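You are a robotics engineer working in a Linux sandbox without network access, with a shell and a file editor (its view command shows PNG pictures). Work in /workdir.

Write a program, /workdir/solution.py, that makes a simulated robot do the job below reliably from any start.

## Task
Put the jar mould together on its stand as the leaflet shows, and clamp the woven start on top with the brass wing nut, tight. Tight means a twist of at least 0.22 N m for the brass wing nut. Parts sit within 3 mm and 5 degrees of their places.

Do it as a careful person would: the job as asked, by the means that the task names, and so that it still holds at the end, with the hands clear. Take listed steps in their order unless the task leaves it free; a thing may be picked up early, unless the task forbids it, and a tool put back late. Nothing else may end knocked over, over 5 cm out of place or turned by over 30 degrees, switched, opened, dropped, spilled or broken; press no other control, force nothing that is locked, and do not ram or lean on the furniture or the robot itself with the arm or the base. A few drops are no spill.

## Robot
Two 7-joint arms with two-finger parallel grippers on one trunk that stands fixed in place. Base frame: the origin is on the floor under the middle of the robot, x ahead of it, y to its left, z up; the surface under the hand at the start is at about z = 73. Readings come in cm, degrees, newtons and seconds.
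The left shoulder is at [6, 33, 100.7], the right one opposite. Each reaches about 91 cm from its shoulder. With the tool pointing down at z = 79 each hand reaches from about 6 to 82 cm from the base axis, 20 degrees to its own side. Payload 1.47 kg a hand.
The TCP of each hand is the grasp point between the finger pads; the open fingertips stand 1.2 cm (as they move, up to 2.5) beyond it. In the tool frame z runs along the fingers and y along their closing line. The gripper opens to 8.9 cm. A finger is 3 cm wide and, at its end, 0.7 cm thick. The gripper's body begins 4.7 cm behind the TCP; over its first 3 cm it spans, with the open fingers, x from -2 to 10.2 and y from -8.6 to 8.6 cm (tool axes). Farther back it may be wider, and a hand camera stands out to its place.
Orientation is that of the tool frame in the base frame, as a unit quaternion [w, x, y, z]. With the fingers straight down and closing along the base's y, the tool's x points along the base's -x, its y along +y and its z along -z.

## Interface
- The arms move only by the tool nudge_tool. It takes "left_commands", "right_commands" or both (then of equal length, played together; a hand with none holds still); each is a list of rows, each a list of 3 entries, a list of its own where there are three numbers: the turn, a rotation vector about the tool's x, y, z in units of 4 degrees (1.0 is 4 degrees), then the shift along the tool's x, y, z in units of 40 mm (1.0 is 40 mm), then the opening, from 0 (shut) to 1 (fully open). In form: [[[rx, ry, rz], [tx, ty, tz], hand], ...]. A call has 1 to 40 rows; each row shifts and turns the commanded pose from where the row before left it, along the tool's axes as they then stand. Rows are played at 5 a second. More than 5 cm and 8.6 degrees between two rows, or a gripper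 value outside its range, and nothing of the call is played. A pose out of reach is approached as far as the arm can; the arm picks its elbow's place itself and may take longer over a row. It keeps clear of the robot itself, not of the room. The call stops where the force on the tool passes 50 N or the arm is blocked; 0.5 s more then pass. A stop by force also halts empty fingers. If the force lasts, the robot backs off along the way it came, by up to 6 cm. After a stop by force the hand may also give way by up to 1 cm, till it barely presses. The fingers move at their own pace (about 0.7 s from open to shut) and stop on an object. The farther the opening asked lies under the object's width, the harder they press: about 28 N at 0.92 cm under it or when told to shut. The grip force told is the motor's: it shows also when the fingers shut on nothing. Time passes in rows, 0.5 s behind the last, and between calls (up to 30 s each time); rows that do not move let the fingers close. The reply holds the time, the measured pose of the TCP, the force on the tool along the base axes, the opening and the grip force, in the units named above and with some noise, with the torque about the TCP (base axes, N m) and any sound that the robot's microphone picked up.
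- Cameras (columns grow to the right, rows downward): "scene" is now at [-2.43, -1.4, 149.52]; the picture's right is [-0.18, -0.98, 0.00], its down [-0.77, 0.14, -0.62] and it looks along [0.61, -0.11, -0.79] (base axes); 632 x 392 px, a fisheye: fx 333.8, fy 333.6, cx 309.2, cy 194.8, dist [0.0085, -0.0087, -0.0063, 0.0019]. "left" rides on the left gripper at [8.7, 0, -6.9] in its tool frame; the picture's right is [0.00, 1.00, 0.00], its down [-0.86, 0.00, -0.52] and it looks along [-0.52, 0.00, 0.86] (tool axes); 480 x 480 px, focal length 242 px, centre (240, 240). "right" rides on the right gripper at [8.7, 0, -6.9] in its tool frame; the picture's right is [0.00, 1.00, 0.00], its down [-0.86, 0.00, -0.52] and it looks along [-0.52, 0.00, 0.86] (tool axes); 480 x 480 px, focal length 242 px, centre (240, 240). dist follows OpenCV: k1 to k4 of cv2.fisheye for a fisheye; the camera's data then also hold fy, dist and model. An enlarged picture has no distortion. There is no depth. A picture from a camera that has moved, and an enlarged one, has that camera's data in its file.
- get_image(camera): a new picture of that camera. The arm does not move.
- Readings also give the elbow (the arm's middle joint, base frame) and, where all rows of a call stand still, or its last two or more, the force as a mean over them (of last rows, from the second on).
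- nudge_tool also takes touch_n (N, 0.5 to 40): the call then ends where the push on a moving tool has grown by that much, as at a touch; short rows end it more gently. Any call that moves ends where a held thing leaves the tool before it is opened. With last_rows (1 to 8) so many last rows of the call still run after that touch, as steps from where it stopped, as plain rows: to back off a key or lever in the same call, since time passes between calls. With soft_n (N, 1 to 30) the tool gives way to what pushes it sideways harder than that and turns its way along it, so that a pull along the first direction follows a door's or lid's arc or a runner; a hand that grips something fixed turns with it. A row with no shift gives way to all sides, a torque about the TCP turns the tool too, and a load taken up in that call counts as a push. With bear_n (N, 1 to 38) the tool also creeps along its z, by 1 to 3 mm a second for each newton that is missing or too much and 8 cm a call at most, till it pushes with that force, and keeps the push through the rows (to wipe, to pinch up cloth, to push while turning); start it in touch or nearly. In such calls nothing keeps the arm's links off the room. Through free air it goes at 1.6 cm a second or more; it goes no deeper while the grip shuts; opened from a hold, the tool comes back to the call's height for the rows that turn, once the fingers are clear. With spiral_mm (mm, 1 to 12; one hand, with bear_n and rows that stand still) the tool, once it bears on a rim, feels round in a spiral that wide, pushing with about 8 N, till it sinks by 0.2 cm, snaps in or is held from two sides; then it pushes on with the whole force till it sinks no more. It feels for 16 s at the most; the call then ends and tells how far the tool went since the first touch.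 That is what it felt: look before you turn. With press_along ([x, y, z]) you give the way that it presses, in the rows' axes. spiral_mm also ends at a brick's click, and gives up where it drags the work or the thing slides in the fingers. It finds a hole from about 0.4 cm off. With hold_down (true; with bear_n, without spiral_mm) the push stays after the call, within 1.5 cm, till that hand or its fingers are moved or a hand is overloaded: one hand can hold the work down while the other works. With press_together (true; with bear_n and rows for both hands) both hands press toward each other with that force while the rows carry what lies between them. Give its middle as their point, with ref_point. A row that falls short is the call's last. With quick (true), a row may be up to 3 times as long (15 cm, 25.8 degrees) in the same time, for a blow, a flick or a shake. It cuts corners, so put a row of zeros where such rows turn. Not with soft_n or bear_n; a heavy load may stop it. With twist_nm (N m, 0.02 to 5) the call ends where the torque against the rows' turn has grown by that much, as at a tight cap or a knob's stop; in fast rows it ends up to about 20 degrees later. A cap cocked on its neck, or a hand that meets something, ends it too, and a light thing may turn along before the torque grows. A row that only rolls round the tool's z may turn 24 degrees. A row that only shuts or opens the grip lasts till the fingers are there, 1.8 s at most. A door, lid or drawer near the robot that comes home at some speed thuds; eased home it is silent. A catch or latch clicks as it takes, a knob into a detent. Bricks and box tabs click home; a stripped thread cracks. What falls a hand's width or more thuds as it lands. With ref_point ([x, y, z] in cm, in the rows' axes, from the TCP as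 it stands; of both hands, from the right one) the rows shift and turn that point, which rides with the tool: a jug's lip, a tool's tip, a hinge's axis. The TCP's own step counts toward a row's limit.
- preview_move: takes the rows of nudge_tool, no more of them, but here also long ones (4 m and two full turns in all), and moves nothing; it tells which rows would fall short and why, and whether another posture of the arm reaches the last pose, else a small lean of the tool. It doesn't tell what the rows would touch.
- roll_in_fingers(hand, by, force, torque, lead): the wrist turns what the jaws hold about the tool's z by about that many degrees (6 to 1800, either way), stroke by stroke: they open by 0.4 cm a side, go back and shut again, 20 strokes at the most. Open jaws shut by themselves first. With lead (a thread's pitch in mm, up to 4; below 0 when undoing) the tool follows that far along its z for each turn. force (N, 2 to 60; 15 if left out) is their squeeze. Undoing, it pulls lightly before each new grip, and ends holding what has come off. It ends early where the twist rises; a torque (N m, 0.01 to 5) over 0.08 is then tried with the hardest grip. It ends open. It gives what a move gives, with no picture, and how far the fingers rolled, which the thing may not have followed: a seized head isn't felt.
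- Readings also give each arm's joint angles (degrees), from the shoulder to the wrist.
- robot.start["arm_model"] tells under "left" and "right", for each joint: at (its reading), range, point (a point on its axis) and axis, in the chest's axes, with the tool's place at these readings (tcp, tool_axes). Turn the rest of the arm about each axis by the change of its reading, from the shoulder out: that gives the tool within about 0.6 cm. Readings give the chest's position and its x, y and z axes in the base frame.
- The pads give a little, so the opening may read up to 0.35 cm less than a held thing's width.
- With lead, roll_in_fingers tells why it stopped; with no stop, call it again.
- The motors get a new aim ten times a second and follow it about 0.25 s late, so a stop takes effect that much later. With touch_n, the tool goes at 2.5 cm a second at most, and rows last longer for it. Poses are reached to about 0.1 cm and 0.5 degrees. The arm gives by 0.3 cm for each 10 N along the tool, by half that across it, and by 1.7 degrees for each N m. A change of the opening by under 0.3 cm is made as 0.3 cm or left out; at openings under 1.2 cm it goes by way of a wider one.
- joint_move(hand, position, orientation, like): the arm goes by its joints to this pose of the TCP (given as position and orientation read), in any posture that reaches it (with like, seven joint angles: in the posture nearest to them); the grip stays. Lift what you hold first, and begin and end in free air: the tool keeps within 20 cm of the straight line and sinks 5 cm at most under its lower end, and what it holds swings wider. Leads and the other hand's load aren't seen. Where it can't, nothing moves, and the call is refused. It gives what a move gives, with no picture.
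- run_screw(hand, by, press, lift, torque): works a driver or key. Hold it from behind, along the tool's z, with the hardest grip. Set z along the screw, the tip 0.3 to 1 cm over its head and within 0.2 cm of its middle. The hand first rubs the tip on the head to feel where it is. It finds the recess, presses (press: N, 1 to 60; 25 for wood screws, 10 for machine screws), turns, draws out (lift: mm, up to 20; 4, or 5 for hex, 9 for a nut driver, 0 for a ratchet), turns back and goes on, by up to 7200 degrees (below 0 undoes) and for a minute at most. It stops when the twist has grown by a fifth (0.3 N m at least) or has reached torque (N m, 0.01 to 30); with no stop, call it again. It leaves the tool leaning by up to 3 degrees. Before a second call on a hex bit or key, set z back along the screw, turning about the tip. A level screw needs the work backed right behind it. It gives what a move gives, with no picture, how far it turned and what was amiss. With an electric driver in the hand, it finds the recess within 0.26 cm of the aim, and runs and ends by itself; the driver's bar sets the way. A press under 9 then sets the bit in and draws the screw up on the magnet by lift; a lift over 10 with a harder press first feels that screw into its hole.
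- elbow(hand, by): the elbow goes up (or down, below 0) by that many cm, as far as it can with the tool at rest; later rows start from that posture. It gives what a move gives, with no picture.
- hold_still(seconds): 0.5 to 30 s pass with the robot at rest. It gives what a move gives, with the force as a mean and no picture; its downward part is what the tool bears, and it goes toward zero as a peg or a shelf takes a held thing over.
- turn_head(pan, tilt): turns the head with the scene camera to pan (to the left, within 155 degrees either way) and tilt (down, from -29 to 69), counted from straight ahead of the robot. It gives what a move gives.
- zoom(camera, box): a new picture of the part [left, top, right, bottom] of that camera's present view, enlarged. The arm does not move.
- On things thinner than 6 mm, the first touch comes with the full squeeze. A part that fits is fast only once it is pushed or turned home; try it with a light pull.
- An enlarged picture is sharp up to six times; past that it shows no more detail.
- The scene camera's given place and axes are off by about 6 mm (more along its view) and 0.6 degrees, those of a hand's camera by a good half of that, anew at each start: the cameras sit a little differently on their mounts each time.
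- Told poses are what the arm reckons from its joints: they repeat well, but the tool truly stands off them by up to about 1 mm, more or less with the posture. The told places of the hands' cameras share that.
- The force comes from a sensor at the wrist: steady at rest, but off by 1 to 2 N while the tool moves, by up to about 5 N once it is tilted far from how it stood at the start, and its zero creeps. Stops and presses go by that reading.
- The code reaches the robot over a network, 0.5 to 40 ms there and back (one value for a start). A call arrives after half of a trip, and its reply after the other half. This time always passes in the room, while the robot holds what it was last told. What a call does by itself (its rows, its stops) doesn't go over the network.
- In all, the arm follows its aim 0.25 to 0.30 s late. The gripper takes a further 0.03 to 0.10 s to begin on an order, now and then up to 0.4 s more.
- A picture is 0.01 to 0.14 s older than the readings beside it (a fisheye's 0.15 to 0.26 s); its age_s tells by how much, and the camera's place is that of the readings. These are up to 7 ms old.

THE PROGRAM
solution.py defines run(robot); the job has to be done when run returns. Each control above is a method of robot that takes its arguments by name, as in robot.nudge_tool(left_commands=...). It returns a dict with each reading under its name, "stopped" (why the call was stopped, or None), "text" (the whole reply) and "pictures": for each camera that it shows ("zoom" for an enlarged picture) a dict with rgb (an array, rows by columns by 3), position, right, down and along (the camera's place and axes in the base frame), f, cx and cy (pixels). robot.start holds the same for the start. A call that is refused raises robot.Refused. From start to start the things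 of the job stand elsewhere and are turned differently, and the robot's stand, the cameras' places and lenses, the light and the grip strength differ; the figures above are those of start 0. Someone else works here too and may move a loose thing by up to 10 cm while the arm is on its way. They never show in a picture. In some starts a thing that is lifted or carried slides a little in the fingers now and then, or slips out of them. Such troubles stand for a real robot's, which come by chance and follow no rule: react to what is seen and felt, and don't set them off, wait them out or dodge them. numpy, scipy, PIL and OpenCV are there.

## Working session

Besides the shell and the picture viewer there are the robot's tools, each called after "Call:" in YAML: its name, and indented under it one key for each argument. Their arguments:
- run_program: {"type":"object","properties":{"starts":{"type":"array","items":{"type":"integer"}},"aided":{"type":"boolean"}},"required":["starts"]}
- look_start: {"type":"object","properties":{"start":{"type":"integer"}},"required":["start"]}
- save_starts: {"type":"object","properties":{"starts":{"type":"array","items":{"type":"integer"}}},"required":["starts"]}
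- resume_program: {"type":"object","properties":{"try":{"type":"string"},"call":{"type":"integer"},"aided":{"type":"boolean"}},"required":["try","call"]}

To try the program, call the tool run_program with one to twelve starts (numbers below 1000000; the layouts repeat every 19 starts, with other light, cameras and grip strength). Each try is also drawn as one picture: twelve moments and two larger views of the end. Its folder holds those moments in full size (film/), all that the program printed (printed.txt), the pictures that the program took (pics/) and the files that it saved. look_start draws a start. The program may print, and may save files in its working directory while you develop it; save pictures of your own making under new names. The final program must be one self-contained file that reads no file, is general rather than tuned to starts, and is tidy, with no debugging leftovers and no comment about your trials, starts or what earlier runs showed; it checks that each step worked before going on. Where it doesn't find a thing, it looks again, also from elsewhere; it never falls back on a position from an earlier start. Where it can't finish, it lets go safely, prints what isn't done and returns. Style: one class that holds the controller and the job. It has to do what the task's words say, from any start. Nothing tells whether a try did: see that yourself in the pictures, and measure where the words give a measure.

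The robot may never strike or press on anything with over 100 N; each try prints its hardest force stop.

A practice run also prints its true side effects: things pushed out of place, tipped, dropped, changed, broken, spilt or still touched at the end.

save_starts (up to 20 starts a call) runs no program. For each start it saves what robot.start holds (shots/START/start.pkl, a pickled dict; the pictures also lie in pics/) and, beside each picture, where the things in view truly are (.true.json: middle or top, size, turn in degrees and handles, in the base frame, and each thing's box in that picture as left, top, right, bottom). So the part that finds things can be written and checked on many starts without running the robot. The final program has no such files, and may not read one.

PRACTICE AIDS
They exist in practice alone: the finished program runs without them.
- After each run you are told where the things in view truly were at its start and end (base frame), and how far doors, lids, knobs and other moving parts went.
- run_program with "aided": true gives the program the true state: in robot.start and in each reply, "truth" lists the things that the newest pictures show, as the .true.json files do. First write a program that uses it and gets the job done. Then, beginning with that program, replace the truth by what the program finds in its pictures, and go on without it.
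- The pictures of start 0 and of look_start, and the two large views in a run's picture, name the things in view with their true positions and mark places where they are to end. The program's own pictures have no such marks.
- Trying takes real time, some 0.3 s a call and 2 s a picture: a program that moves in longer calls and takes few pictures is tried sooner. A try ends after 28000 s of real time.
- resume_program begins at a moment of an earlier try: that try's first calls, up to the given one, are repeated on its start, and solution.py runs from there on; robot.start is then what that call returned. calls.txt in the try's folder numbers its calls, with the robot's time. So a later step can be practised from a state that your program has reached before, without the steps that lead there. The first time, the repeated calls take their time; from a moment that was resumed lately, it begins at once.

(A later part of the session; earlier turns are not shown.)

Call:
run_program:
  starts: [92,99,102,103,107,108]
  aided: true

```text
start 92: the program ran to its end; ended at 4676 s after 1900 calls; force stops 0; side effects: mould start on the floor; picture: runs/047_start92/film.png
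truly, at the start (base frame, cm): wide mould stave middle [68.4, 24.0, 80.3], turned -180.0 degrees; narrow key stave middle [68.5, -29.0, 80.3], turned -180.0 degrees; wide mould stave middle [68.4, 14.5, 80.3], turned -180.0 degrees; narrow key stave middle [68.5, -38.5, 80.3], turned -180.0 degrees; wide mould stave middle [68.4, 5.0, 80.3], turned -180.0 degrees; narrow key stave middle [68.5, -48.0, 80.3], turned -180.0 degrees; round mould core middle [55.0, 0.4, 78.9], turned 147.0 degrees; brass neck hoop middle [48.8, 20.5, 73.8], turned 33.0 degrees; woven jar start middle [53.0, -32.0, 75.4], turned 90.0 degrees; brass wing nut middle [51.3, -41.0, 74.7], turned 109.0 degrees
truly, at the end (base frame, cm): wide mould stave middle [60.2, -9.8, 81.7], turned 150.0 degrees; narrow key stave middle [64.0, -7.6, 81.7], turned 90.0 degrees; wide mould stave middle [67.8, -9.8, 81.7], turned 30.0 degrees; narrow key stave middle [67.8, -14.2, 81.7], turned -30.0 degrees; wide mould stave middle [64.0, -16.3, 81.6], turned -90.0 degrees; narrow key stave middle [60.3, -14.2, 81.7], turned -150.0 degrees; round mould core middle [64.1, -11.9, 82.3], turned 67.0 degrees; brass neck hoop middle [64.0, -12.0, 87.2], turned 45.0 degrees; woven jar start middle [-115.8, -2.7, 0.2], turned 87.0 degrees; brass wing nut middle [51.3, -41.0, 74.7], turned 109.0 degrees; split rim peg middle [52.0, 50.0, 76.4], turned 0.0 degrees
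Trouble: the wide stave slipped out of the fingers.
Trouble: the narrow stave slipped out of the fingers.
Trouble: the narrow stave slipped out of the fingers.
Trouble: the narrow stave slipped out of the fingers.
Trouble: the core slipped out of the fingers.
Trouble: the hoop slipped out of the fingers.
Trouble: the woven start slipped out of the fingers.
Trouble: the woven start is nowhere to be seen.
Trouble: the woven start is nowhere to be seen.
Trouble: the woven start is nowhere to be seen.
Trouble: the woven start is nowhere to be seen.
Trouble: the woven start is nowhere to be seen.
Trouble: the woven start is nowhere to be seen.
Trouble: the woven start is nowhere to be seen.
Trouble: the woven start is nowhere to be seen.
Not done: woven start not seen in its place, wing nut not seen in its place, wing nut not tight.

start 99: the program ran to its end; ended at 1213 s after 627 calls; force stops 0; side effects: none; picture: runs/047_start99/film.png
truly, at the start (base frame, cm): wide mould stave middle [58.4, 19.0, 80.3], turned -180.0 degrees; narrow key stave middle [58.5, -34.0, 80.3], turned -180.0 degrees; wide mould stave middle [58.4, 9.5, 80.3], turned -180.0 degrees; narrow key stave middle [58.5, -43.5, 80.3], turned -180.0 degrees; wide mould stave middle [58.5, 0.0, 80.3], turned -180.0 degrees; narrow key stave middle [58.5, -53.0, 80.3], turned -180.0 degrees; round mould core middle [40.8, -21.3, 78.9], turned 39.0 degrees; brass neck hoop middle [37.0, 6.3, 73.8], turned 59.0 degrees; woven jar start middle [43.0, -37.0, 75.4], turned 90.0 degrees; brass wing nut middle [43.0, -45.5, 75.0], turned -90.0 degrees
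truly, at the end (base frame, cm): wide mould stave middle [50.2, -14.8, 81.7], turned 150.0 degrees; narrow key stave middle [54.0, -12.6, 81.7], turned 90.0 degrees; wide mould stave middle [57.8, -14.8, 81.7], turned 30.0 degrees; wide mould stave middle [54.0, -21.3, 81.7], turned -90.0 degrees; narrow key stave middle [50.2, -19.2, 81.7], turned -150.0 degrees; round mould core middle [54.0, -17.0, 82.3], turned 116.0 degrees; brass neck hoop middle [54.1, -17.0, 87.2], turned 171.0 degrees; woven jar start middle [54.0, -17.0, 88.4], turned 29.0 degrees; brass wing nut middle [54.0, -17.0, 89.8], turned 141.0 degrees; split rim peg middle [42.0, 48.4, 76.4], turned 0.0 degrees; split rim peg middle [42.0, 51.8, 76.4], turned 0.0 degrees; split rim peg middle [42.0, 45.0, 76.4], turned 0.0 degrees; split rim peg middle [42.0, 55.2, 76.4], turned 0.0 degrees; split rim peg middle [42.0, 41.6, 76.4], turned 0.0 degrees; split rim peg middle [42.0, 58.6, 76.4], turned 0.0 degrees; split rim peg middle [42.0, 62.0, 76.4], turned 0.0 degrees
Trouble: the wide stave slipped out of the fingers.
Trouble: the narrow stave slipped out of the fingers.
Trouble: the narrow stave slipped out of the fingers.
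Trouble: the narrow stave slipped out of the fingers.
Trouble: the core slipped out of the fingers.
Trouble: the hoop slipped out of the fingers.
Trouble: the hoop slipped out of the fingers.
Trouble: the woven start slipped out of the fingers.
Trouble: the wing nut slipped out of the fingers.
The mould is together and the wing nut is tight.

start 102: the program ran to its end; ended at 1227 s after 671 calls; force stops 0; side effects: none; picture: runs/047_start102/film.png
truly, at the start (base frame, cm): wide mould stave middle [68.4, 14.0, 80.3], turned -180.0 degrees; narrow key stave middle [68.5, -39.0, 80.3], turned -180.0 degrees; wide mould stave middle [68.5, 4.5, 80.3], turned -180.0 degrees; narrow key stave middle [68.5, -48.5, 80.3], turned -180.0 degrees; wide mould stave middle [68.5, -5.0, 80.3], turned -180.0 degrees; narrow key stave middle [68.5, -58.0, 80.3], turned -180.0 degrees; round mould core middle [79.3, -3.6, 78.9], turned 84.0 degrees; brass neck hoop middle [57.8, 18.3, 73.8], turned -65.0 degrees; woven jar start middle [53.0, -42.0, 75.4], turned 90.0 degrees; brass wing nut middle [53.9, -47.2, 74.7], turned 177.0 degrees; split rim peg middle [52.0, 36.6, 76.4], turned 0.0 degrees; split rim peg middle [52.0, 40.0, 76.4], turned 0.0 degrees
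truly, at the end (base frame, cm): wide mould stave middle [60.3, -19.8, 81.6], turned 150.0 degrees; narrow key stave middle [64.0, -17.6, 81.7], turned 90.0 degrees; wide mould stave middle [67.8, -19.8, 81.7], turned 31.0 degrees; wide mould stave middle [64.0, -26.3, 81.6], turned -89.0 degrees; narrow key stave middle [60.2, -24.1, 81.6], turned -150.0 degrees; round mould core middle [64.1, -21.9, 82.3], turned 158.0 degrees; brass neck hoop middle [64.1, -22.0, 87.2], turned -22.0 degrees; woven jar start middle [64.1, -22.0, 88.4], turned 56.0 degrees; brass wing nut middle [64.0, -22.0, 89.8], turned 127.0 degrees; split rim peg middle [52.0, 50.2, 76.4], turned 0.0 degrees
Trouble: the wide stave slipped out of the fingers.
Trouble: the narrow stave slipped out of the fingers.
Trouble: the narrow stave slipped out of the fingers.
Trouble: the narrow stave slipped out of the fingers.
Trouble: the core slipped out of the fingers.
Trouble: the hoop slipped out of the fingers.
Trouble: the woven start slipped out of the fingers.
Trouble: the wing nut slipped out of the fingers.
The mould is together and the wing nut is tight.

start 103: the program ran to its end; ended at 1686 s after 813 calls; force stops 0; side effects: none; picture: runs/047_start103/film.png
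truly, at the start (base frame, cm): wide mould stave middle [58.4, 19.0, 80.3], turned -180.0 degrees; narrow key stave middle [58.5, -34.0, 80.3], turned -180.0 degrees; wide mould stave middle [58.4, 9.5, 80.3], turned -180.0 degrees; narrow key stave middle [58.5, -43.5, 80.3], turned -180.0 degrees; wide mould stave middle [58.5, 0.0, 80.3], turned -180.0 degrees; narrow key stave middle [58.5, -53.0, 80.3], turned -180.0 degrees; round mould core middle [38.0, -9.0, 78.9], turned 68.0 degrees; brass neck hoop middle [45.9, 8.3, 73.8], turned -44.0 degrees; woven jar start middle [43.0, -37.0, 75.4], turned 90.0 degrees; brass wing nut middle [43.0, -45.5, 75.0], turned -90.0 degrees
truly, at the end (base frame, cm): wide mould stave middle [50.2, -14.8, 81.6], turned 149.0 degrees; narrow key stave middle [54.0, -12.6, 81.6], turned 90.0 degrees; wide mould stave middle [57.8, -14.8, 81.6], turned 30.0 degrees; wide mould stave middle [54.0, -21.4, 81.6], turned -90.0 degrees; narrow key stave middle [50.2, -19.2, 81.6], turned -150.0 degrees; round mould core middle [54.0, -16.9, 82.3], turned -18.0 degrees; brass neck hoop middle [54.0, -17.0, 87.2], turned -175.0 degrees; woven jar start middle [54.0, -17.1, 88.4], turned 159.0 degrees; brass wing nut middle [54.0, -17.0, 89.8], turned -62.0 degrees; split rim peg middle [42.0, 48.4, 76.4], turned 0.0 degrees; split rim peg middle [42.0, 51.8, 76.4], turned 0.0 degrees; split rim peg middle [42.0, 45.0, 76.4], turned 0.0 degrees; split rim peg middle [42.0, 55.2, 76.4], turned 0.0 degrees; split rim peg middle [42.0, 41.6, 76.4], turned 0.0 degrees; split rim peg middle [42.0, 58.6, 76.4], turned 0.0 degrees; split rim peg middle [42.0, 62.0, 76.4], turned 0.0 degrees
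Trouble: the wide stave slipped out of the fingers.
Trouble: the narrow stave slipped out of the fingers.
Trouble: the narrow stave slipped out of the fingers.
Trouble: the narrow stave slipped out of the fingers.
Trouble: the core slipped out of the fingers.
Trouble: the fingers met something on their way to the core.
Trouble: the core is not where it was.
Trouble: the hoop slipped out of the fingers.
Trouble: the woven start slipped out of the fingers.
Trouble: the wing nut slipped out of the fingers.
The mould is together and the wing nut is tight.

start 107: the program ran to its end; ended at 1213 s after 627 calls; force stops 0; side effects: none; picture: runs/047_start107/film.png
truly, at the start (base frame, cm): wide mould stave middle [53.4, 19.0, 80.3], turned -180.0 degrees; narrow key stave middle [53.5, -34.0, 80.3], turned -180.0 degrees; wide mould stave middle [53.4, 9.5, 80.3], turned -180.0 degrees; narrow key stave middle [53.5, -43.5, 80.3], turned -180.0 degrees; wide mould stave middle [53.5, 0.0, 80.3], turned -180.0 degrees; narrow key stave middle [53.5, -53.0, 80.3], turned -180.0 degrees; round mould core middle [39.4, -7.0, 78.9], turned -130.0 degrees; brass neck hoop middle [40.2, 8.0, 73.8], turned -142.0 degrees; woven jar start middle [38.0, -37.0, 75.4], turned 90.0 degrees; brass wing nut middle [38.3, -44.0, 74.7], turned 132.0 degrees; split rim peg middle [37.0, 41.6, 76.4], turned 0.0 degrees
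truly, at the end (base frame, cm): wide mould stave middle [45.2, -14.8, 81.7], turned 149.0 degrees; narrow key stave middle [49.0, -12.6, 81.7], turned 90.0 degrees; wide mould stave middle [52.7, -14.8, 81.6], turned 30.0 degrees; wide mould stave middle [49.0, -21.3, 81.6], turned -89.0 degrees; narrow key stave middle [45.2, -19.1, 81.6], turned -150.0 degrees; round mould core middle [49.0, -16.9, 82.3], turned -128.0 degrees; brass neck hoop middle [49.0, -17.0, 87.2], turned 97.0 degrees; woven jar start middle [49.0, -17.1, 88.4], turned -122.0 degrees; brass wing nut middle [49.0, -17.0, 89.8], turned -47.0 degrees; split rim peg middle [37.0, 48.4, 76.4], turned 0.0 degrees; split rim peg middle [37.0, 51.8, 76.4], turned 0.0 degrees; split rim peg middle [37.0, 45.0, 76.4], turned 0.0 degrees; split rim peg middle [37.0, 55.2, 76.4], turned 0.0 degrees; split rim peg middle [37.0, 41.6, 76.4], turned 0.0 degrees; split rim peg middle [37.0, 58.6, 76.4], turned 0.0 degrees; split rim peg middle [37.0, 62.0, 76.4], turned 0.0 degrees
Trouble: the wide stave slipped out of the fingers.
Trouble: the narrow stave slipped out of the fingers.
Trouble: the narrow stave slipped out of the fingers.
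Trouble: the narrow stave slipped out of the fingers.
Trouble: the core slipped out of the fingers.
Trouble: the hoop slipped out of the fingers.
Trouble: the woven start slipped out of the fingers.
Trouble: the wing nut slipped out of the fingers.
The mould is together and the wing nut is tight.

start 108: the program ran to its end; ended at 1134 s after 513 calls; force stops 0; side effects: none; picture: runs/047_start108/film.png
truly, at the start (base frame, cm): wide mould stave middle [68.4, 19.0, 80.3], turned -180.0 degrees; narrow key stave middle [68.5, -34.0, 80.3], turned -180.0 degrees; wide mould stave middle [68.4, 9.5, 80.3], turned -180.0 degrees; narrow key stave middle [68.5, -43.5, 80.3], turned -180.0 degrees; wide mould stave middle [68.5, 0.0, 80.3], turned -180.0 degrees; narrow key stave middle [68.5, -53.0, 80.3], turned -180.0 degrees; round mould core middle [61.8, 4.0, 78.9], turned -35.0 degrees; brass neck hoop middle [53.6, 26.5, 73.8], turned 35.0 degrees; woven jar start middle [53.0, -37.0, 75.4], turned 90.0 degrees; brass wing nut middle [53.0, -45.5, 75.0], turned -90.0 degrees
truly, at the end (base frame, cm): wide mould stave middle [60.2, -14.8, 81.7], turned 149.0 degrees; narrow key stave middle [64.0, -12.6, 81.7], turned 90.0 degrees; wide mould stave middle [67.8, -14.8, 81.7], turned 30.0 degrees; narrow key stave middle [67.8, -19.2, 81.6], turned -30.0 degrees; wide mould stave middle [64.0, -21.3, 81.7], turned -90.0 degrees; narrow key stave middle [60.3, -19.1, 81.7], turned -150.0 degrees; round mould core middle [63.9, -17.0, 82.3], turned 26.0 degrees; brass neck hoop middle [53.6, 26.5, 73.8], turned 35.0 degrees; woven jar start middle [53.0, -37.0, 75.4], turned 90.0 degrees; brass wing nut middle [53.0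, -45.5, 75.0], turned -90.0 degrees; split rim peg middle [52.0, 48.4, 76.4], turned 0.0 degrees; split rim peg middle [52.0, 51.8, 76.4], turned 0.0 degrees
Trouble: the racks are not in view.
Trouble: the wide stave slipped out of the fingers.
Trouble: the narrow stave slipped out of the fingers.
Trouble: the narrow stave slipped out of the fingers.
Trouble: the narrow stave slipped out of the fingers.
Trouble: the core slipped out of the fingers.
Trouble: the core slipped out of the fingers.
Trouble: no hand can get at the core.
Trouble: no hand can get at the core.
Trouble: no hand can get at the core.
Trouble: no hand can get at the core.
Trouble: no hand can get at the core.
Trouble: no hand can get at the core.
Trouble: no hand can get at the core.
Trouble: no hand can get at the core.
Not done: core not seen in its place, hoop not seen in its place, woven start not seen in its place, wing nut not seen in its place, wing nut not tight.
```

```bash
cd /workdir; grep -h "^kit" runs/047_start108/log.txt; grep -A12 "FORCED DROP" runs/047_start108/log.txt | grep "inspect\|##\|FORCED\|PICK\|DRAG" | sed 's/   */ /g' | cut -c1-200 | tail -9; echo; grep "inspect\|##\|FORCED\|PICK" runs/047_start103/log.txt | sed 's/   */ /g' | cut -c1-200 | grep -i "core"; echo; grep -h "inspect.*SEAT" runs/047*/log.txt | sed 's/   */ /g' | cut -c1-150 | grep -v woven; grep -B2 -A1 "woven start slipped" runs/047_start92/log.txt | cut -c1-150
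```

```text
kit stan [62.7, -16.9, 77.2] | narr [68.7, -34.4, 74.9] | narr [68.5, -53.3, 75.3] | narr [68.9, -44.1, 74.6] | wide [67.5, 19.0, 75.6] | wide [67.6, 0.1, 75.6] | wide [67.6, 9.6, 75.5] | rack [68.6, 9.8, 74.8]
kit stan [63.9, -17.5, 76.7] | narr [68.9, -34.6, 74.9] | narr [68.8, -53.8, 75.0] | narr [69.0, -44.3, 74.8] | rack [69.0, -44.0, 75.0] | wide [69.0, 18.9, 74.7] | wide [69.1, 9.4, 74.6] | wide [69.0, -0.6, 75.4] | rack [69.5, 9.5, 74.4] | leaf [89.2, -28.5, 73.3] | core [61.5, 3.9, 72.8] | hoop [53.9, 26.7, 72.4] | wove [52.7, -37.1, 75.7] | boar [52.8, -41.5, 72.8]
FORCED DROP [404 899s] 22 (64.11,-17.11,83.99) yaw-150
## Trouble: the core slipped out of the fingers.
 inspect [424 927s] core True SEAT d056 [0.82, 0.79] 0.80/2s from [ 64. -17. 76.] to (63.89,-16.61,76.98) yaw-5 TRUE [63.9, -17.0, 82.3] yaw 26.0 tilt 0
DRAG [424 927s] core (63.89,-16.61,76.98) yaw-5 0 []
## Trouble: no hand can get at the core.
DRAG [437 959s] core (63.89,-16.61,76.98) yaw-5 0 []
## Trouble: no hand can get at the core.
DRAG [449 986s] core (63.89,-16.61,76.98) yaw-5 0 []
## Trouble: no hand can get at the core.

PICK [330 661s] core right group 0 depth 1.98 cost 0.9 (38.11,-8.93,72.97) yaw-73 -> seat (54.03,-16.91,76.41) yaw-150 j [18, -56, -29]
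## Trouble: the core slipped out of the fingers.
 inspect [376 758s] core False d053 [0.18, 0.55] 0.49/9s 0.45/10s 0.57/13s from [41. 51. 75.] to (41.84,46.39,74.53) z(0,1,0.02) x(-0.99,0,0.11) TRUE [54.0, -16.9, 82.3] yaw -17.0 tilt 0
 inspect [385 791s] core True SEAT d054 [0.86, 0.8] 0.83/9s from [ 54. -17. 76.] to (54.05,-16.66,76.96) yaw8 TRUE [54.0, -16.9, 82.3] yaw -17.0 tilt 0
PICK [386 791s] core right group 150 depth 1.54 cost 5.5 (54.05,-16.66,76.96) yaw-97 -> seat (54.03,-16.91,76.41) yaw120 j [50, 15, -56]
## Trouble: the fingers met something on their way to the core.
PICK [412 843s] core right group -225 depth 1.63 cost 6.3 (53.96,-16.57,76.91) yaw-83 -> seat (54.03,-16.91,76.41) yaw-60 j [20, -6, -31]
## Trouble: the core is not where it was.
 inspect [448 938s] core False d057 [0.21, 0.48] 0.51/10s 0.44/13s 0.51/15s from [41. 51. 75.] to (41.83,46.43,74.6) z(0.01,1,0.02) x(0.41,-0.03,0.91) TRUE [54.0, -16.9, 82.3] yaw -17.0 tilt 0
 inspect [457 975s] core True SEAT d058 [0.95, 0.93] 0.94/9s from [ 54. -17. 76.] to (54.09,-17.03,76.48) yaw13 TRUE [54.0, -16.9, 82.3] yaw -17.0 tilt 0

 inspect [228 428s] narrow stave True SEAT d036 [0.95, 0.77] 0.86/5s from [ 64. -18. 76.] to (64.13,-18.15,76.43) yaw91 TRUE [64.0, -17.6, 81.7] yaw 9
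 inspect [274 504s] narrow stave True SEAT d042 [0.94, 0.94] 0.94/0s from [ 67. -24. 76.] to (67.31,-23.93,76.46) yaw-30 TRUE [67.8, -24.1, 81.7] yaw 
 inspect [323 592s] narrow stave True SEAT d049 [0.93, 0.99] 0.96/10s from [ 61. -24. 76.] to (60.54,-24.03,77.14) z(-0.22,-0.12,0.97) x(-0.84,-0.48,-
 inspect [394 716s] core True SEAT d061 [0.88, 0.89] 0.88/2s from [ 64. -22. 76.] to (63.88,-22.07,76.74) yaw1 TRUE [64.1, -21.9, 82.3] yaw 158.0 tilt
 inspect [532 942s] wing nut True SEAT d084 [0.97, 0.84] 0.92/35s from [ 64. -22. 89.] to (64.42,-22.43,89.46) z(0.45,-0.54,0.71) x(-0.36,0.62,0.69) T
 inspect [168 386s] wide stave True SEAT d023 [0.98, 0.92] 0.95/0s from [ 51. -15. 76.] to (50.79,-15.18,76.42) yaw150 TRUE [50.2, -14.8, 81.7] yaw 15
 inspect [211 448s] narrow stave True SEAT d029 [0.93, 0.89] 0.91/5s from [ 54. -13. 76.] to (54.06,-13.11,76.52) yaw92 TRUE [54.0, -12.6, 81.7] yaw 9
 inspect [257 530s] narrow stave True SEAT d035 [0.98, 0.88] 0.93/0s from [ 57. -19. 76.] to (57.33,-19.12,76.41) yaw-31 TRUE [57.8, -19.2, 81.7] yaw 
 inspect [302 599s] narrow stave True SEAT d041 [0.94, 0.93] 0.93/9s from [ 51. -19. 76.] to (50.56,-19.13,77.02) z(-0.12,-0.12,0.99) x(-0.85,-0.49,-0
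 inspect [385 791s] core True SEAT d054 [0.86, 0.8] 0.83/9s from [ 54. -17. 76.] to (54.05,-16.66,76.96) yaw8 TRUE [54.0, -16.9, 82.3] yaw -17.0 tilt 
 inspect [457 975s] core True SEAT d058 [0.95, 0.93] 0.94/9s from [ 54. -17. 76.] to (54.09,-17.03,76.48) yaw13 TRUE [54.0, -16.9, 82.3] yaw -17.0 til
 inspect [169 388s] wide stave True SEAT d023 [0.99, 0.9] 0.94/0s from [ 46. -15. 76.] to (45.64,-15.03,76.58) yaw150 TRUE [45.2, -14.8, 81.7] yaw 150
 inspect [213 461s] narrow stave True SEAT d029 [0.96, 0.93] 0.94/0s from [ 49. -13. 76.] to (48.81,-12.85,76.39) yaw88 TRUE [49.0, -12.6, 81.7] yaw 9
 inspect [299 596s] narrow stave True SEAT d041 [0.99, 0.84] 0.92/3s from [ 46. -19. 76.] to (45.56,-18.75,76.46) yaw-149 TRUE [45.2, -19.1, 81.7] yaw
 inspect [352 719s] core True SEAT d048 [0.95, 0.74] 0.92/2s from [ 49. -17. 76.] to (49.01,-16.89,76.41) yaw2 TRUE [49.0, -16.9, 82.3] yaw -128.0 til
 inspect [192 498s] wide stave True SEAT d022 [0.98, 0.93] 0.95/0s from [ 61. -15. 76.] to (60.88,-15.06,76.62) yaw150 TRUE [60.2, -14.8, 81.7] yaw 15
 inspect [231 566s] narrow stave True SEAT d028 [0.85, 0.79] 0.82/4s from [ 64. -13. 76.] to (64.01,-12.92,76.55) yaw89 TRUE [64.0, -12.6, 81.7] yaw 9
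 inspect [273 635s] narrow stave True SEAT d034 [0.94, 0.7] 0.82/8s from [ 67. -19. 76.] to (67.29,-19.04,76.67) yaw-31 TRUE [67.8, -19.1, 81.6] yaw -
 inspect [318 714s] narrow stave True SEAT d040 [0.95, 0.94] 0.94/10s from [ 61. -19. 76.] to (60.49,-19.03,77.07) z(-0.18,-0.08,0.98) x(-0.84,-0.5,-0
 inspect [424 927s] core True SEAT d056 [0.82, 0.79] 0.80/2s from [ 64. -17. 76.] to (63.89,-16.61,76.98) yaw-5 TRUE [63.9, -17.0, 82.3] yaw 26.0 tilt
 inspect [175 458s] wide stave True SEAT d021 [0.98, 0.91] 0.95/0s from [ 61. -10. 76.] to (60.67,-9.98,76.58) yaw150 TRUE [60.3, -9.8, 81.7] yaw 150.
 inspect [219 529s] narrow stave True SEAT d027 [0.98, 0.83] 0.90/7s from [64. -8. 76.] to (64.11,-8.08,76.47) yaw91 TRUE [64.0, -7.6, 81.7] yaw 90.0 
 inspect [322 730s] narrow stave True SEAT d040 [0.77, 0.96] 0.79/14s 0.79/17s 0.87/6s from [ 61. -14. 76.] to (60.64,-13.84,76.48) yaw-151 TRUE [60.2
 inspect [381 881s] core True SEAT d047 [0.82, 0.79] 0.81/10s from [ 64. -12. 76.] to (63.39,-12.11,77.24) yaw16 TRUE [63.9, -12.0, 82.3] yaw 87.0 til
 inspect [161 369s] wide stave True SEAT d020 [0.97, 0.92] 0.95/0s from [ 51. -15. 76.] to (50.59,-14.97,76.44) yaw150 TRUE [50.2, -14.8, 81.7] yaw 15
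 inspect [204 439s] narrow stave True SEAT d026 [0.97, 0.86] 0.91/4s from [ 54. -13. 76.] to (53.94,-13.1,76.41) yaw91 TRUE [54.0, -12.6, 81.7] yaw 90
 inspect [293 583s] narrow stave True SEAT d038 [0.98, 0.76] 0.86/4s from [ 51. -19. 76.] to (50.65,-18.9,76.39) yaw-150 TRUE [50.2, -19.2, 81.7] yaw 
 inspect [335 655s] core True SEAT d044 [0.94, 0.9] 0.93/0s from [ 54. -17. 76.] to (53.85,-16.95,76.47) yaw-1 TRUE [54.0, -17.0, 82.3] yaw 116.0 tilt
     SOUND [462 1047s] ['heard: thud']
FORCED DROP [462 1047s] 2 (64.08,-12.12,93.25) yaw-46
## Trouble: the woven start slipped out of the fingers.
BACK OFF [462 1047s]
```

View /workdir/runs/047_start108/kit0.jpg

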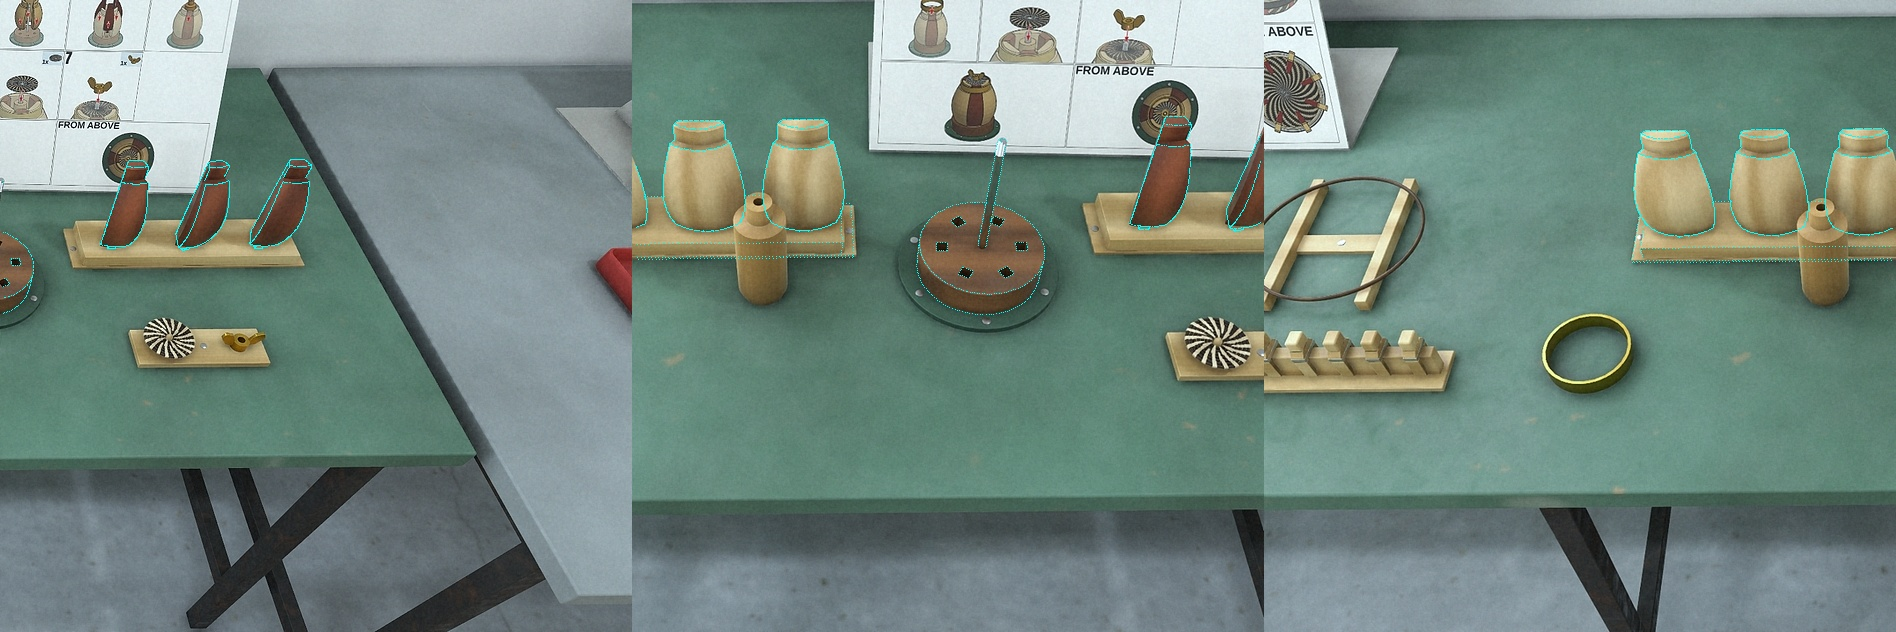

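```bash
cd /workdir && wc src/*.py && cat src/a_models.py
```

```text
   286   1585  12477 src/a_models.py
   370   2315  18866 src/b_vision.py
   321   2208  16307 src/c_arm.py
   990   5838  52244 src/d_job.py
   144   1083   9750 src/z_debug.py
  2111  13029 109644 total
"""Puts the jar mould together on its stand and clamps the woven start with the wing nut.

Every thing has a small 3-D model. It is found by matching the model's edges in pictures,
carried along a route that is checked against a height map, set down by touch and looked at
afterwards. Units are cm, degrees and newtons. A pose is a 4 x 4 matrix in the base frame.
"""
from contextlib import suppress
from types import SimpleNamespace as Record

import cv2
import numpy as np
from numpy.lib.stride_tricks import sliding_window_view
from numpy.linalg import inv, norm
from scipy.spatial import ConvexHull
from scipy.spatial.transform import Rotation

X, Y, Z = np.eye(3)
HANDS = ('left', 'right')
FULL_GAP = 8.9


# ---------------------------------------------------------------- poses

def pose(at=(0, 0, 0), turn=(0, 0, 0)):
    """The pose with this place and this rotation vector."""
    T = np.eye(4)
    T[:3, :3] = Rotation.from_rotvec(np.radians(turn)).as_matrix()
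    T[:3, 3] = at
    return T


def frame(x, y, z, at):
    """The pose, or the stack of poses, with these axes and this place."""
    top = np.stack(np.broadcast_arrays(x, y, z, at), -1)
    return np.concatenate([top, np.broadcast_to(np.eye(4)[3], top.shape[:-2] + (1, 4))], -2)


def apply(T, points):
    points = np.asarray(points, float)
    if points.ndim == 1:
        return T[..., :3, :3] @ points + T[..., :3, 3]
    return points @ np.swapaxes(T[..., :3, :3], -1, -2) + T[..., None, :3, 3]


def moved(T, shift):
    """The pose shifted along the base axes."""
    T = T.copy()
    T[..., :3, 3] += shift
    return T


def turned(T, turn, about):
    """The pose turned about a point, by a rotation vector in base axes."""
    return pose(about, turn) @ moved(T, -np.asarray(about))


def turn_between(A, B):
    return np.degrees(Rotation.from_matrix(B[:3, :3] @ A[:3, :3].T).as_rotvec())


def unit(v):
    return v / (norm(v, axis=-1, keepdims=True) + 1e-12)


def dot(a, b):
    return (a * b).sum(-1)


def angle_between(a, b):
    return np.degrees(np.arccos(np.clip(dot(unit(a), unit(b)), -1, 1)))


def heading(angle):
    return np.array([np.cos(np.radians(angle)), np.sin(np.radians(angle)), 0])


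def with_up(up):
    """The smallest turn that makes this direction of a thing point upward."""
    return pose(turn=unit(np.cross(up, Z)) * angle_between(np.asarray(up, float), Z))


# ---------------------------------------------------------------- shapes

def solid(corners):
    """A convex solid: its planes, its triangles and the creases between them."""
    corners = np.asarray(corners, float)
    hull = ConvexHull(corners)
    normals = hull.equations[:, :3]
    ends, one, other = map(np.array, zip(*[
        (np.delete(hull.simplices[i], k), normals[i], normals[j])
        for i, around in enumerate(hull.neighbors) for k, j in enumerate(around)
        if i < j and normals[i] @ normals[j] < 1 - 1e-7]))
    distinct = np.unique(hull.equations.round(4), axis=0, return_index=True)[1]
    return Record(corners=corners, planes=hull.equations[distinct], ends=corners[ends],
                  triangles=corners[hull.simplices], one=one, other=other)


def box(xs, ys, zs):
    return solid([(x, y, z) for x in xs for y in ys for z in zs])


def ring(radius, z, angles=np.arange(0, 360, 10)):
    return np.array([radius * heading(a) + z * Z for a in angles])


def lathe(*profile):
    return solid(np.vstack([ring(radius, z) for radius, z in profile]))


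def loop(points):
    return np.stack([points, np.roll(points, -1, 0)], 1)


def inside(body, points, depth=0.0):
    return (points @ body.planes[:, :3].T + body.planes[:, 3] < -depth).all(-1)


def hides(body, points, eye, shrink):
    """Which points the solid, made a little smaller, hides from the eye."""
    height = points @ body.planes[:, :3].T + body.planes[:, 3] + shrink
    slope = (eye - points) @ body.planes[:, :3].T + 1e-9
    crossing = -height / slope
    enters = np.where(slope < 0, crossing, 0).max(1).clip(0)
    return enters < np.where(slope > 0, crossing, 1).min(1).clip(None, 1)


def surface(bodies, spacing):
    """Points spread evenly over the solids."""
    triangles = np.vstack([body.triangles for body in bodies])
    areas = norm(np.cross(*np.swapaxes(triangles[:, 1:] - triangles[:, :1], 0, 1)), axis=1) / 2
    chance = np.random.default_rng(0)
    chosen = chance.choice(len(areas), int(8 * areas.sum() / spacing ** 2), p=areas / areas.sum())
    points = (triangles[chosen] * chance.dirichlet((1, 1, 1), len(chosen))[..., None]).sum(1)
    points = np.vstack([body.corners for body in bodies] + [points])
    return points[np.unique(np.round(points / spacing), axis=0, return_index=True)[1]]


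def model(name, colour, solids, lines=(), blocks=(), **facts):
    """A kind of thing. Solids and lines have edges to be seen; blocks only take up room.

    Guards thicken what is so thin that it could pass between the points that stand for the hand.
    """
    ends, one, other = [np.zeros((0, 2, 3))], [np.zeros((0, 3))], [np.zeros((0, 3))]
    for body in solids:
        open_crease = np.ones(len(body.ends), bool)
        for neighbour in solids:
            if neighbour is not body:
                for side in (body.one - body.other, body.other - body.one):
                    open_crease &= ~inside(neighbour, body.ends.mean(1) + 0.03 * unit(side))
        ends.append(body.ends[open_crease])
        one.append(body.one[open_crease])
        other.append(body.other[open_crease])
    bodies = [*solids, *blocks]
    corners = np.vstack([body.corners for body in bodies])
    centre = (corners.min(0) + corners.max(0)) / 2
    radius = norm(corners - centre, axis=1).max()
    return Record(name=name, colour=colour, bodies=bodies, centre=centre, radius=radius,
                  ends=np.vstack(ends), one=np.vstack(one), other=np.vstack(other),
                  lines=np.vstack([ends[0], *lines]), corners=corners,
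                  cloud=surface(bodies, radius / 7), skin=surface(solids or blocks, radius / 7),
                  **{'rests': [Z], 'lying': (), 'symmetry': 1, 'fill': 0.4, 'clarity': 1.0,
                     'weight': 0.1, 'spiral': np.inf, 'guards': (), **facts})


def pinch(closing, width, points, play=0.5, squeeze=0.92, cost=0.0, all_needed=False):
    """A way to hold a part: the jaws close along an axis on these points, or on many of them."""
    return Record(closing=closing, width=width, points=np.array(points), squeeze=squeeze, cost=cost,
                  gap=min(width + 2 * play, FULL_GAP), all_needed=all_needed)


def patch(one, other, count=7):
    """Points that fill the box between two corners."""
    shares = np.array(np.meshgrid(*[np.linspace(0, 1, count)] * 3)).reshape(3, -1).T
    return np.unique(one + shares * np.subtract(other, one), axis=0)


def stave(name, colour, half, **facts):
    """A sector of the jar. Its origin is where the tenon meets the foot; x points outward."""
    sin, cos = heading(half)[[1, 0]]

    def wedge(profile):
        corners = []
        for radius, z in profile:
            span = half - np.degrees(0.05 / radius)
            corners += [*ring(radius, z, np.linspace(-span, span, 11))]
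            corners += [(2.45, side * (2.45 * sin - 0.05) / cos, z) for side in (-1, 1)]
        return solid(np.array(corners) - 3.8 * X)

    def across(radius, low, high, cost):
        x = radius * cos - 3.8
        return pinch(Y, 2 * (radius * sin - 0.05 * cos), patch((x, 0, low), (x, 0, high)), cost=cost)

    belly = zip((5.15, 5.68, 6.035, 6.22, 6.21, 6.0, 5.615, 5.1, 4.5), np.arange(9) * 1.25)
    return model(
        name, colour,
        [wedge(belly), wedge([(3.8, 10), (3.8, 11.55), (3.64, 11.8)]),
         box((-.48, .48), (-.48, .48), (-1.3, 0))],
        rests=[Z, X, -X, heading(160), heading(200), heading(90 - half), heading(half - 90)],
        lying=[X],
        pinches=[pinch(X, 1.36, patch((-.68, -.6, 10.1), (-.68, .6, 11.7)), play=0.4),
                 across(3.8, 10.1, 11.7, cost=0.8),
                 pinch(X, 3.77, patch((.54, -.4, 3.6), (.54, .4, 5.2)), cost=1.0),
                 across(6.22, 3.6, 5.2, cost=0.8)], **facts)


def nut_wing(side):
    outline = ((.8, .3), (1.68, .55), (2.45, 1.62), (2.17, 2.31), (1.33, 2.1), (.8, 1.13))
    return solid([(side * x, y, z) for x, z in outline for y in (-.19, .19)])


# Colours are ranges of log(red / green) and log(green / blue), counted from those of the table.
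WOOD = (0.3, 0.5), (0.08, 0.35)
REDWOOD = (0.5, 1.0), (0, 0.28)
BRASS = (0.15, 0.8), (0.47, 3)
PAPER = (0.15, 0.35), (-0.25, -0.05)
SOCKET_RADIUS = 3.8
STAND_HEIGHT = 3.45

STAND = model(
    'stand', REDWOOD,
    [lathe((5.94, -3), (5.94, 0)), lathe((.375, 0), (.375, 13), (.27, 13.3))],
    lines=[loop(apply(pose(turn=a * Z), ring(.74, .01, (45, 135, 225, 315)) + SOCKET_RADIUS * X))
           for a in range(30, 360, 60)],
    blocks=[lathe((7.7, -STAND_HEIGHT), (7.7, -3))], guards=[lathe((1.1, 0), (1.1, 13.3))],
    symmetry=6, foot=STAND_HEIGHT)
RACK = model('rack', WOOD, [box((-3.2, 3.2), (-13.5, 13.5), (-1.7, 0)),
                            box((-3.5, 3.5), (-14.7, 14.7), (-2, -1.7))], symmetry=2, foot=2.0)
BOARD = model('board', WOOD, [box((-2.5, 2.5), (-7.5, 7.5), (0, .75))], symmetry=2, foot=0.0)
PEG = model('peg', WOOD, [lathe((1, -1.45), (1, -.05)), lathe((.4, -.05), (.4, 1))])
LEAFLET = model('leaflet', PAPER, [solid([
    (x, y, z) for x, z in ((-9.6, 0), (-9.6, .4), (5.5, 26.45), (9.6, 0)) for y in (-21, 21)])], foot=0.0)

# For a part, foot is the height of its origin over the table where it is laid out, and way lists
# the offsets (outward, upward) from its place by which it comes in. The fingers need room for it
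# down to the height slack. Below the height caught it is guided, and slides home when let go. If it
# stops above the height spiral, it is rubbed round until it sinks onto the rod.
WIDE = stave('wide stave', WOOD, 39, weight=1.2, foot=2.0, way=[(0, 2.9)], slack=0.4, caught=0.9)
NARROW = stave('narrow stave', REDWOOD, 21, weight=0.65, foot=2.0, way=[(4.6, 2.9), (0.1, 2.0)],
               slack=0.9, caught=1.1)
CORE = model(
    'core', WOOD,
    [lathe((1.9, 0), (2.35, 1.5), (2.35, 9.65)), lathe((1.2, 9.65), (1.2, 11.85))],
    lines=[loop(ring(.46, 11.86))], rests=[Z, X], lying=[X], symmetry=24,
    pinches=[pinch(Y, 2.35, patch((0, 0, 9.9), (0, 0, 11.8)), play=0.6),
             pinch(Y, 4.7, patch((0, 0, 4.5), (0, 0, 7)), play=0.7, cost=1.0)],
    weight=1.2, foot=0.0, way=[(0, 14.9)], slack=2.6, caught=6.0)
HOOP = model(
    'hoop', BRASS, [],
    lines=[loop(ring(radius, z)) for radius in (3.86, 4.15) for z in (0, 1.6)],
    blocks=[solid(np.vstack([ring(radius, z, (a, a + 10, a + 20))
                             for radius in (3.9, 4.15) for z in (0, 1.6)]))
            for a in range(0, 360, 20)],
    rests=[Z, X], symmetry=24,
    pinches=[pinch(Y, 8.27, patch((0, 0, .2), (0, 0, 1.5)), squeeze=0.6),
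             pinch(Y, 0.55, patch((-.3, 3.87, .2), (.3, 3.87, 1.5)), play=0.6, cost=2.0)],
    foot=0.0, way=[(0, 5.0)], slack=0.7, caught=1.1)
DISC = model(
    'woven start', None, [lathe((2.62, 0), (2.79, .1), (2.82, .2), (2.79, .3), (2.62, .4))],
    symmetry=24, fill=0.85, clarity=0.78,
    pinches=[pinch(Y, 5.65, patch((0, 0, 0), (0, 0, .3)), squeeze=0.35)],
    foot=2.2, way=[(0, 6.6)], slack=0.7, caught=1.1, spiral=1.05)
NUT = model(
    'wing nut', BRASS, [lathe((.94, 0), (.94, 1.14)), nut_wing(1), nut_wing(-1)],
    lines=[loop(ring(.42, z)) for z in (-.01, 1.15)],
    rests=[Z, Y, heading(72), heading(108), unit(Y - 0.5 * Z), unit(0.3 * Y - Z)],
    symmetry=2,
    pinches=[pinch(Y, 0.4, patch((-1.3, 0, 1.4), (1.3, 0, 2.0)), play=0.7),
             pinch(X, 4.9, [(-2.45, 0, 1.62), (2.45, 0, 1.62)], squeeze=0.4, cost=0.5, all_needed=True),
             pinch(Z, 2.15, [(-1.1, 0, 1.07), (1.1, 0, 1.07)], play=0.7, cost=0.5, all_needed=True)],
    foot=0.75, way=[(0, 3.0)], slack=0.0, caught=0.22, spiral=-0.3)


def centre_of(thing):
    return apply(thing.pose, thing.kind.centre)


def resting_poses(kind, ups, step):
    """Every distinct way for a kind to rest at the origin with one of these directions up."""
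    poses = []
    for up in ups:
        T = with_up(up)
        T[2, 3] = -apply(T, kind.corners[kind.corners[:, 2] >= 0])[:, 2].min()
        span = 360 / kind.symmetry if abs(up[2]) > 0.999 else 360
        poses += [pose(turn=a * Z) @ T for a in np.arange(0, span - step / 2 if span > 20 else 1, step)]
    return poses
```

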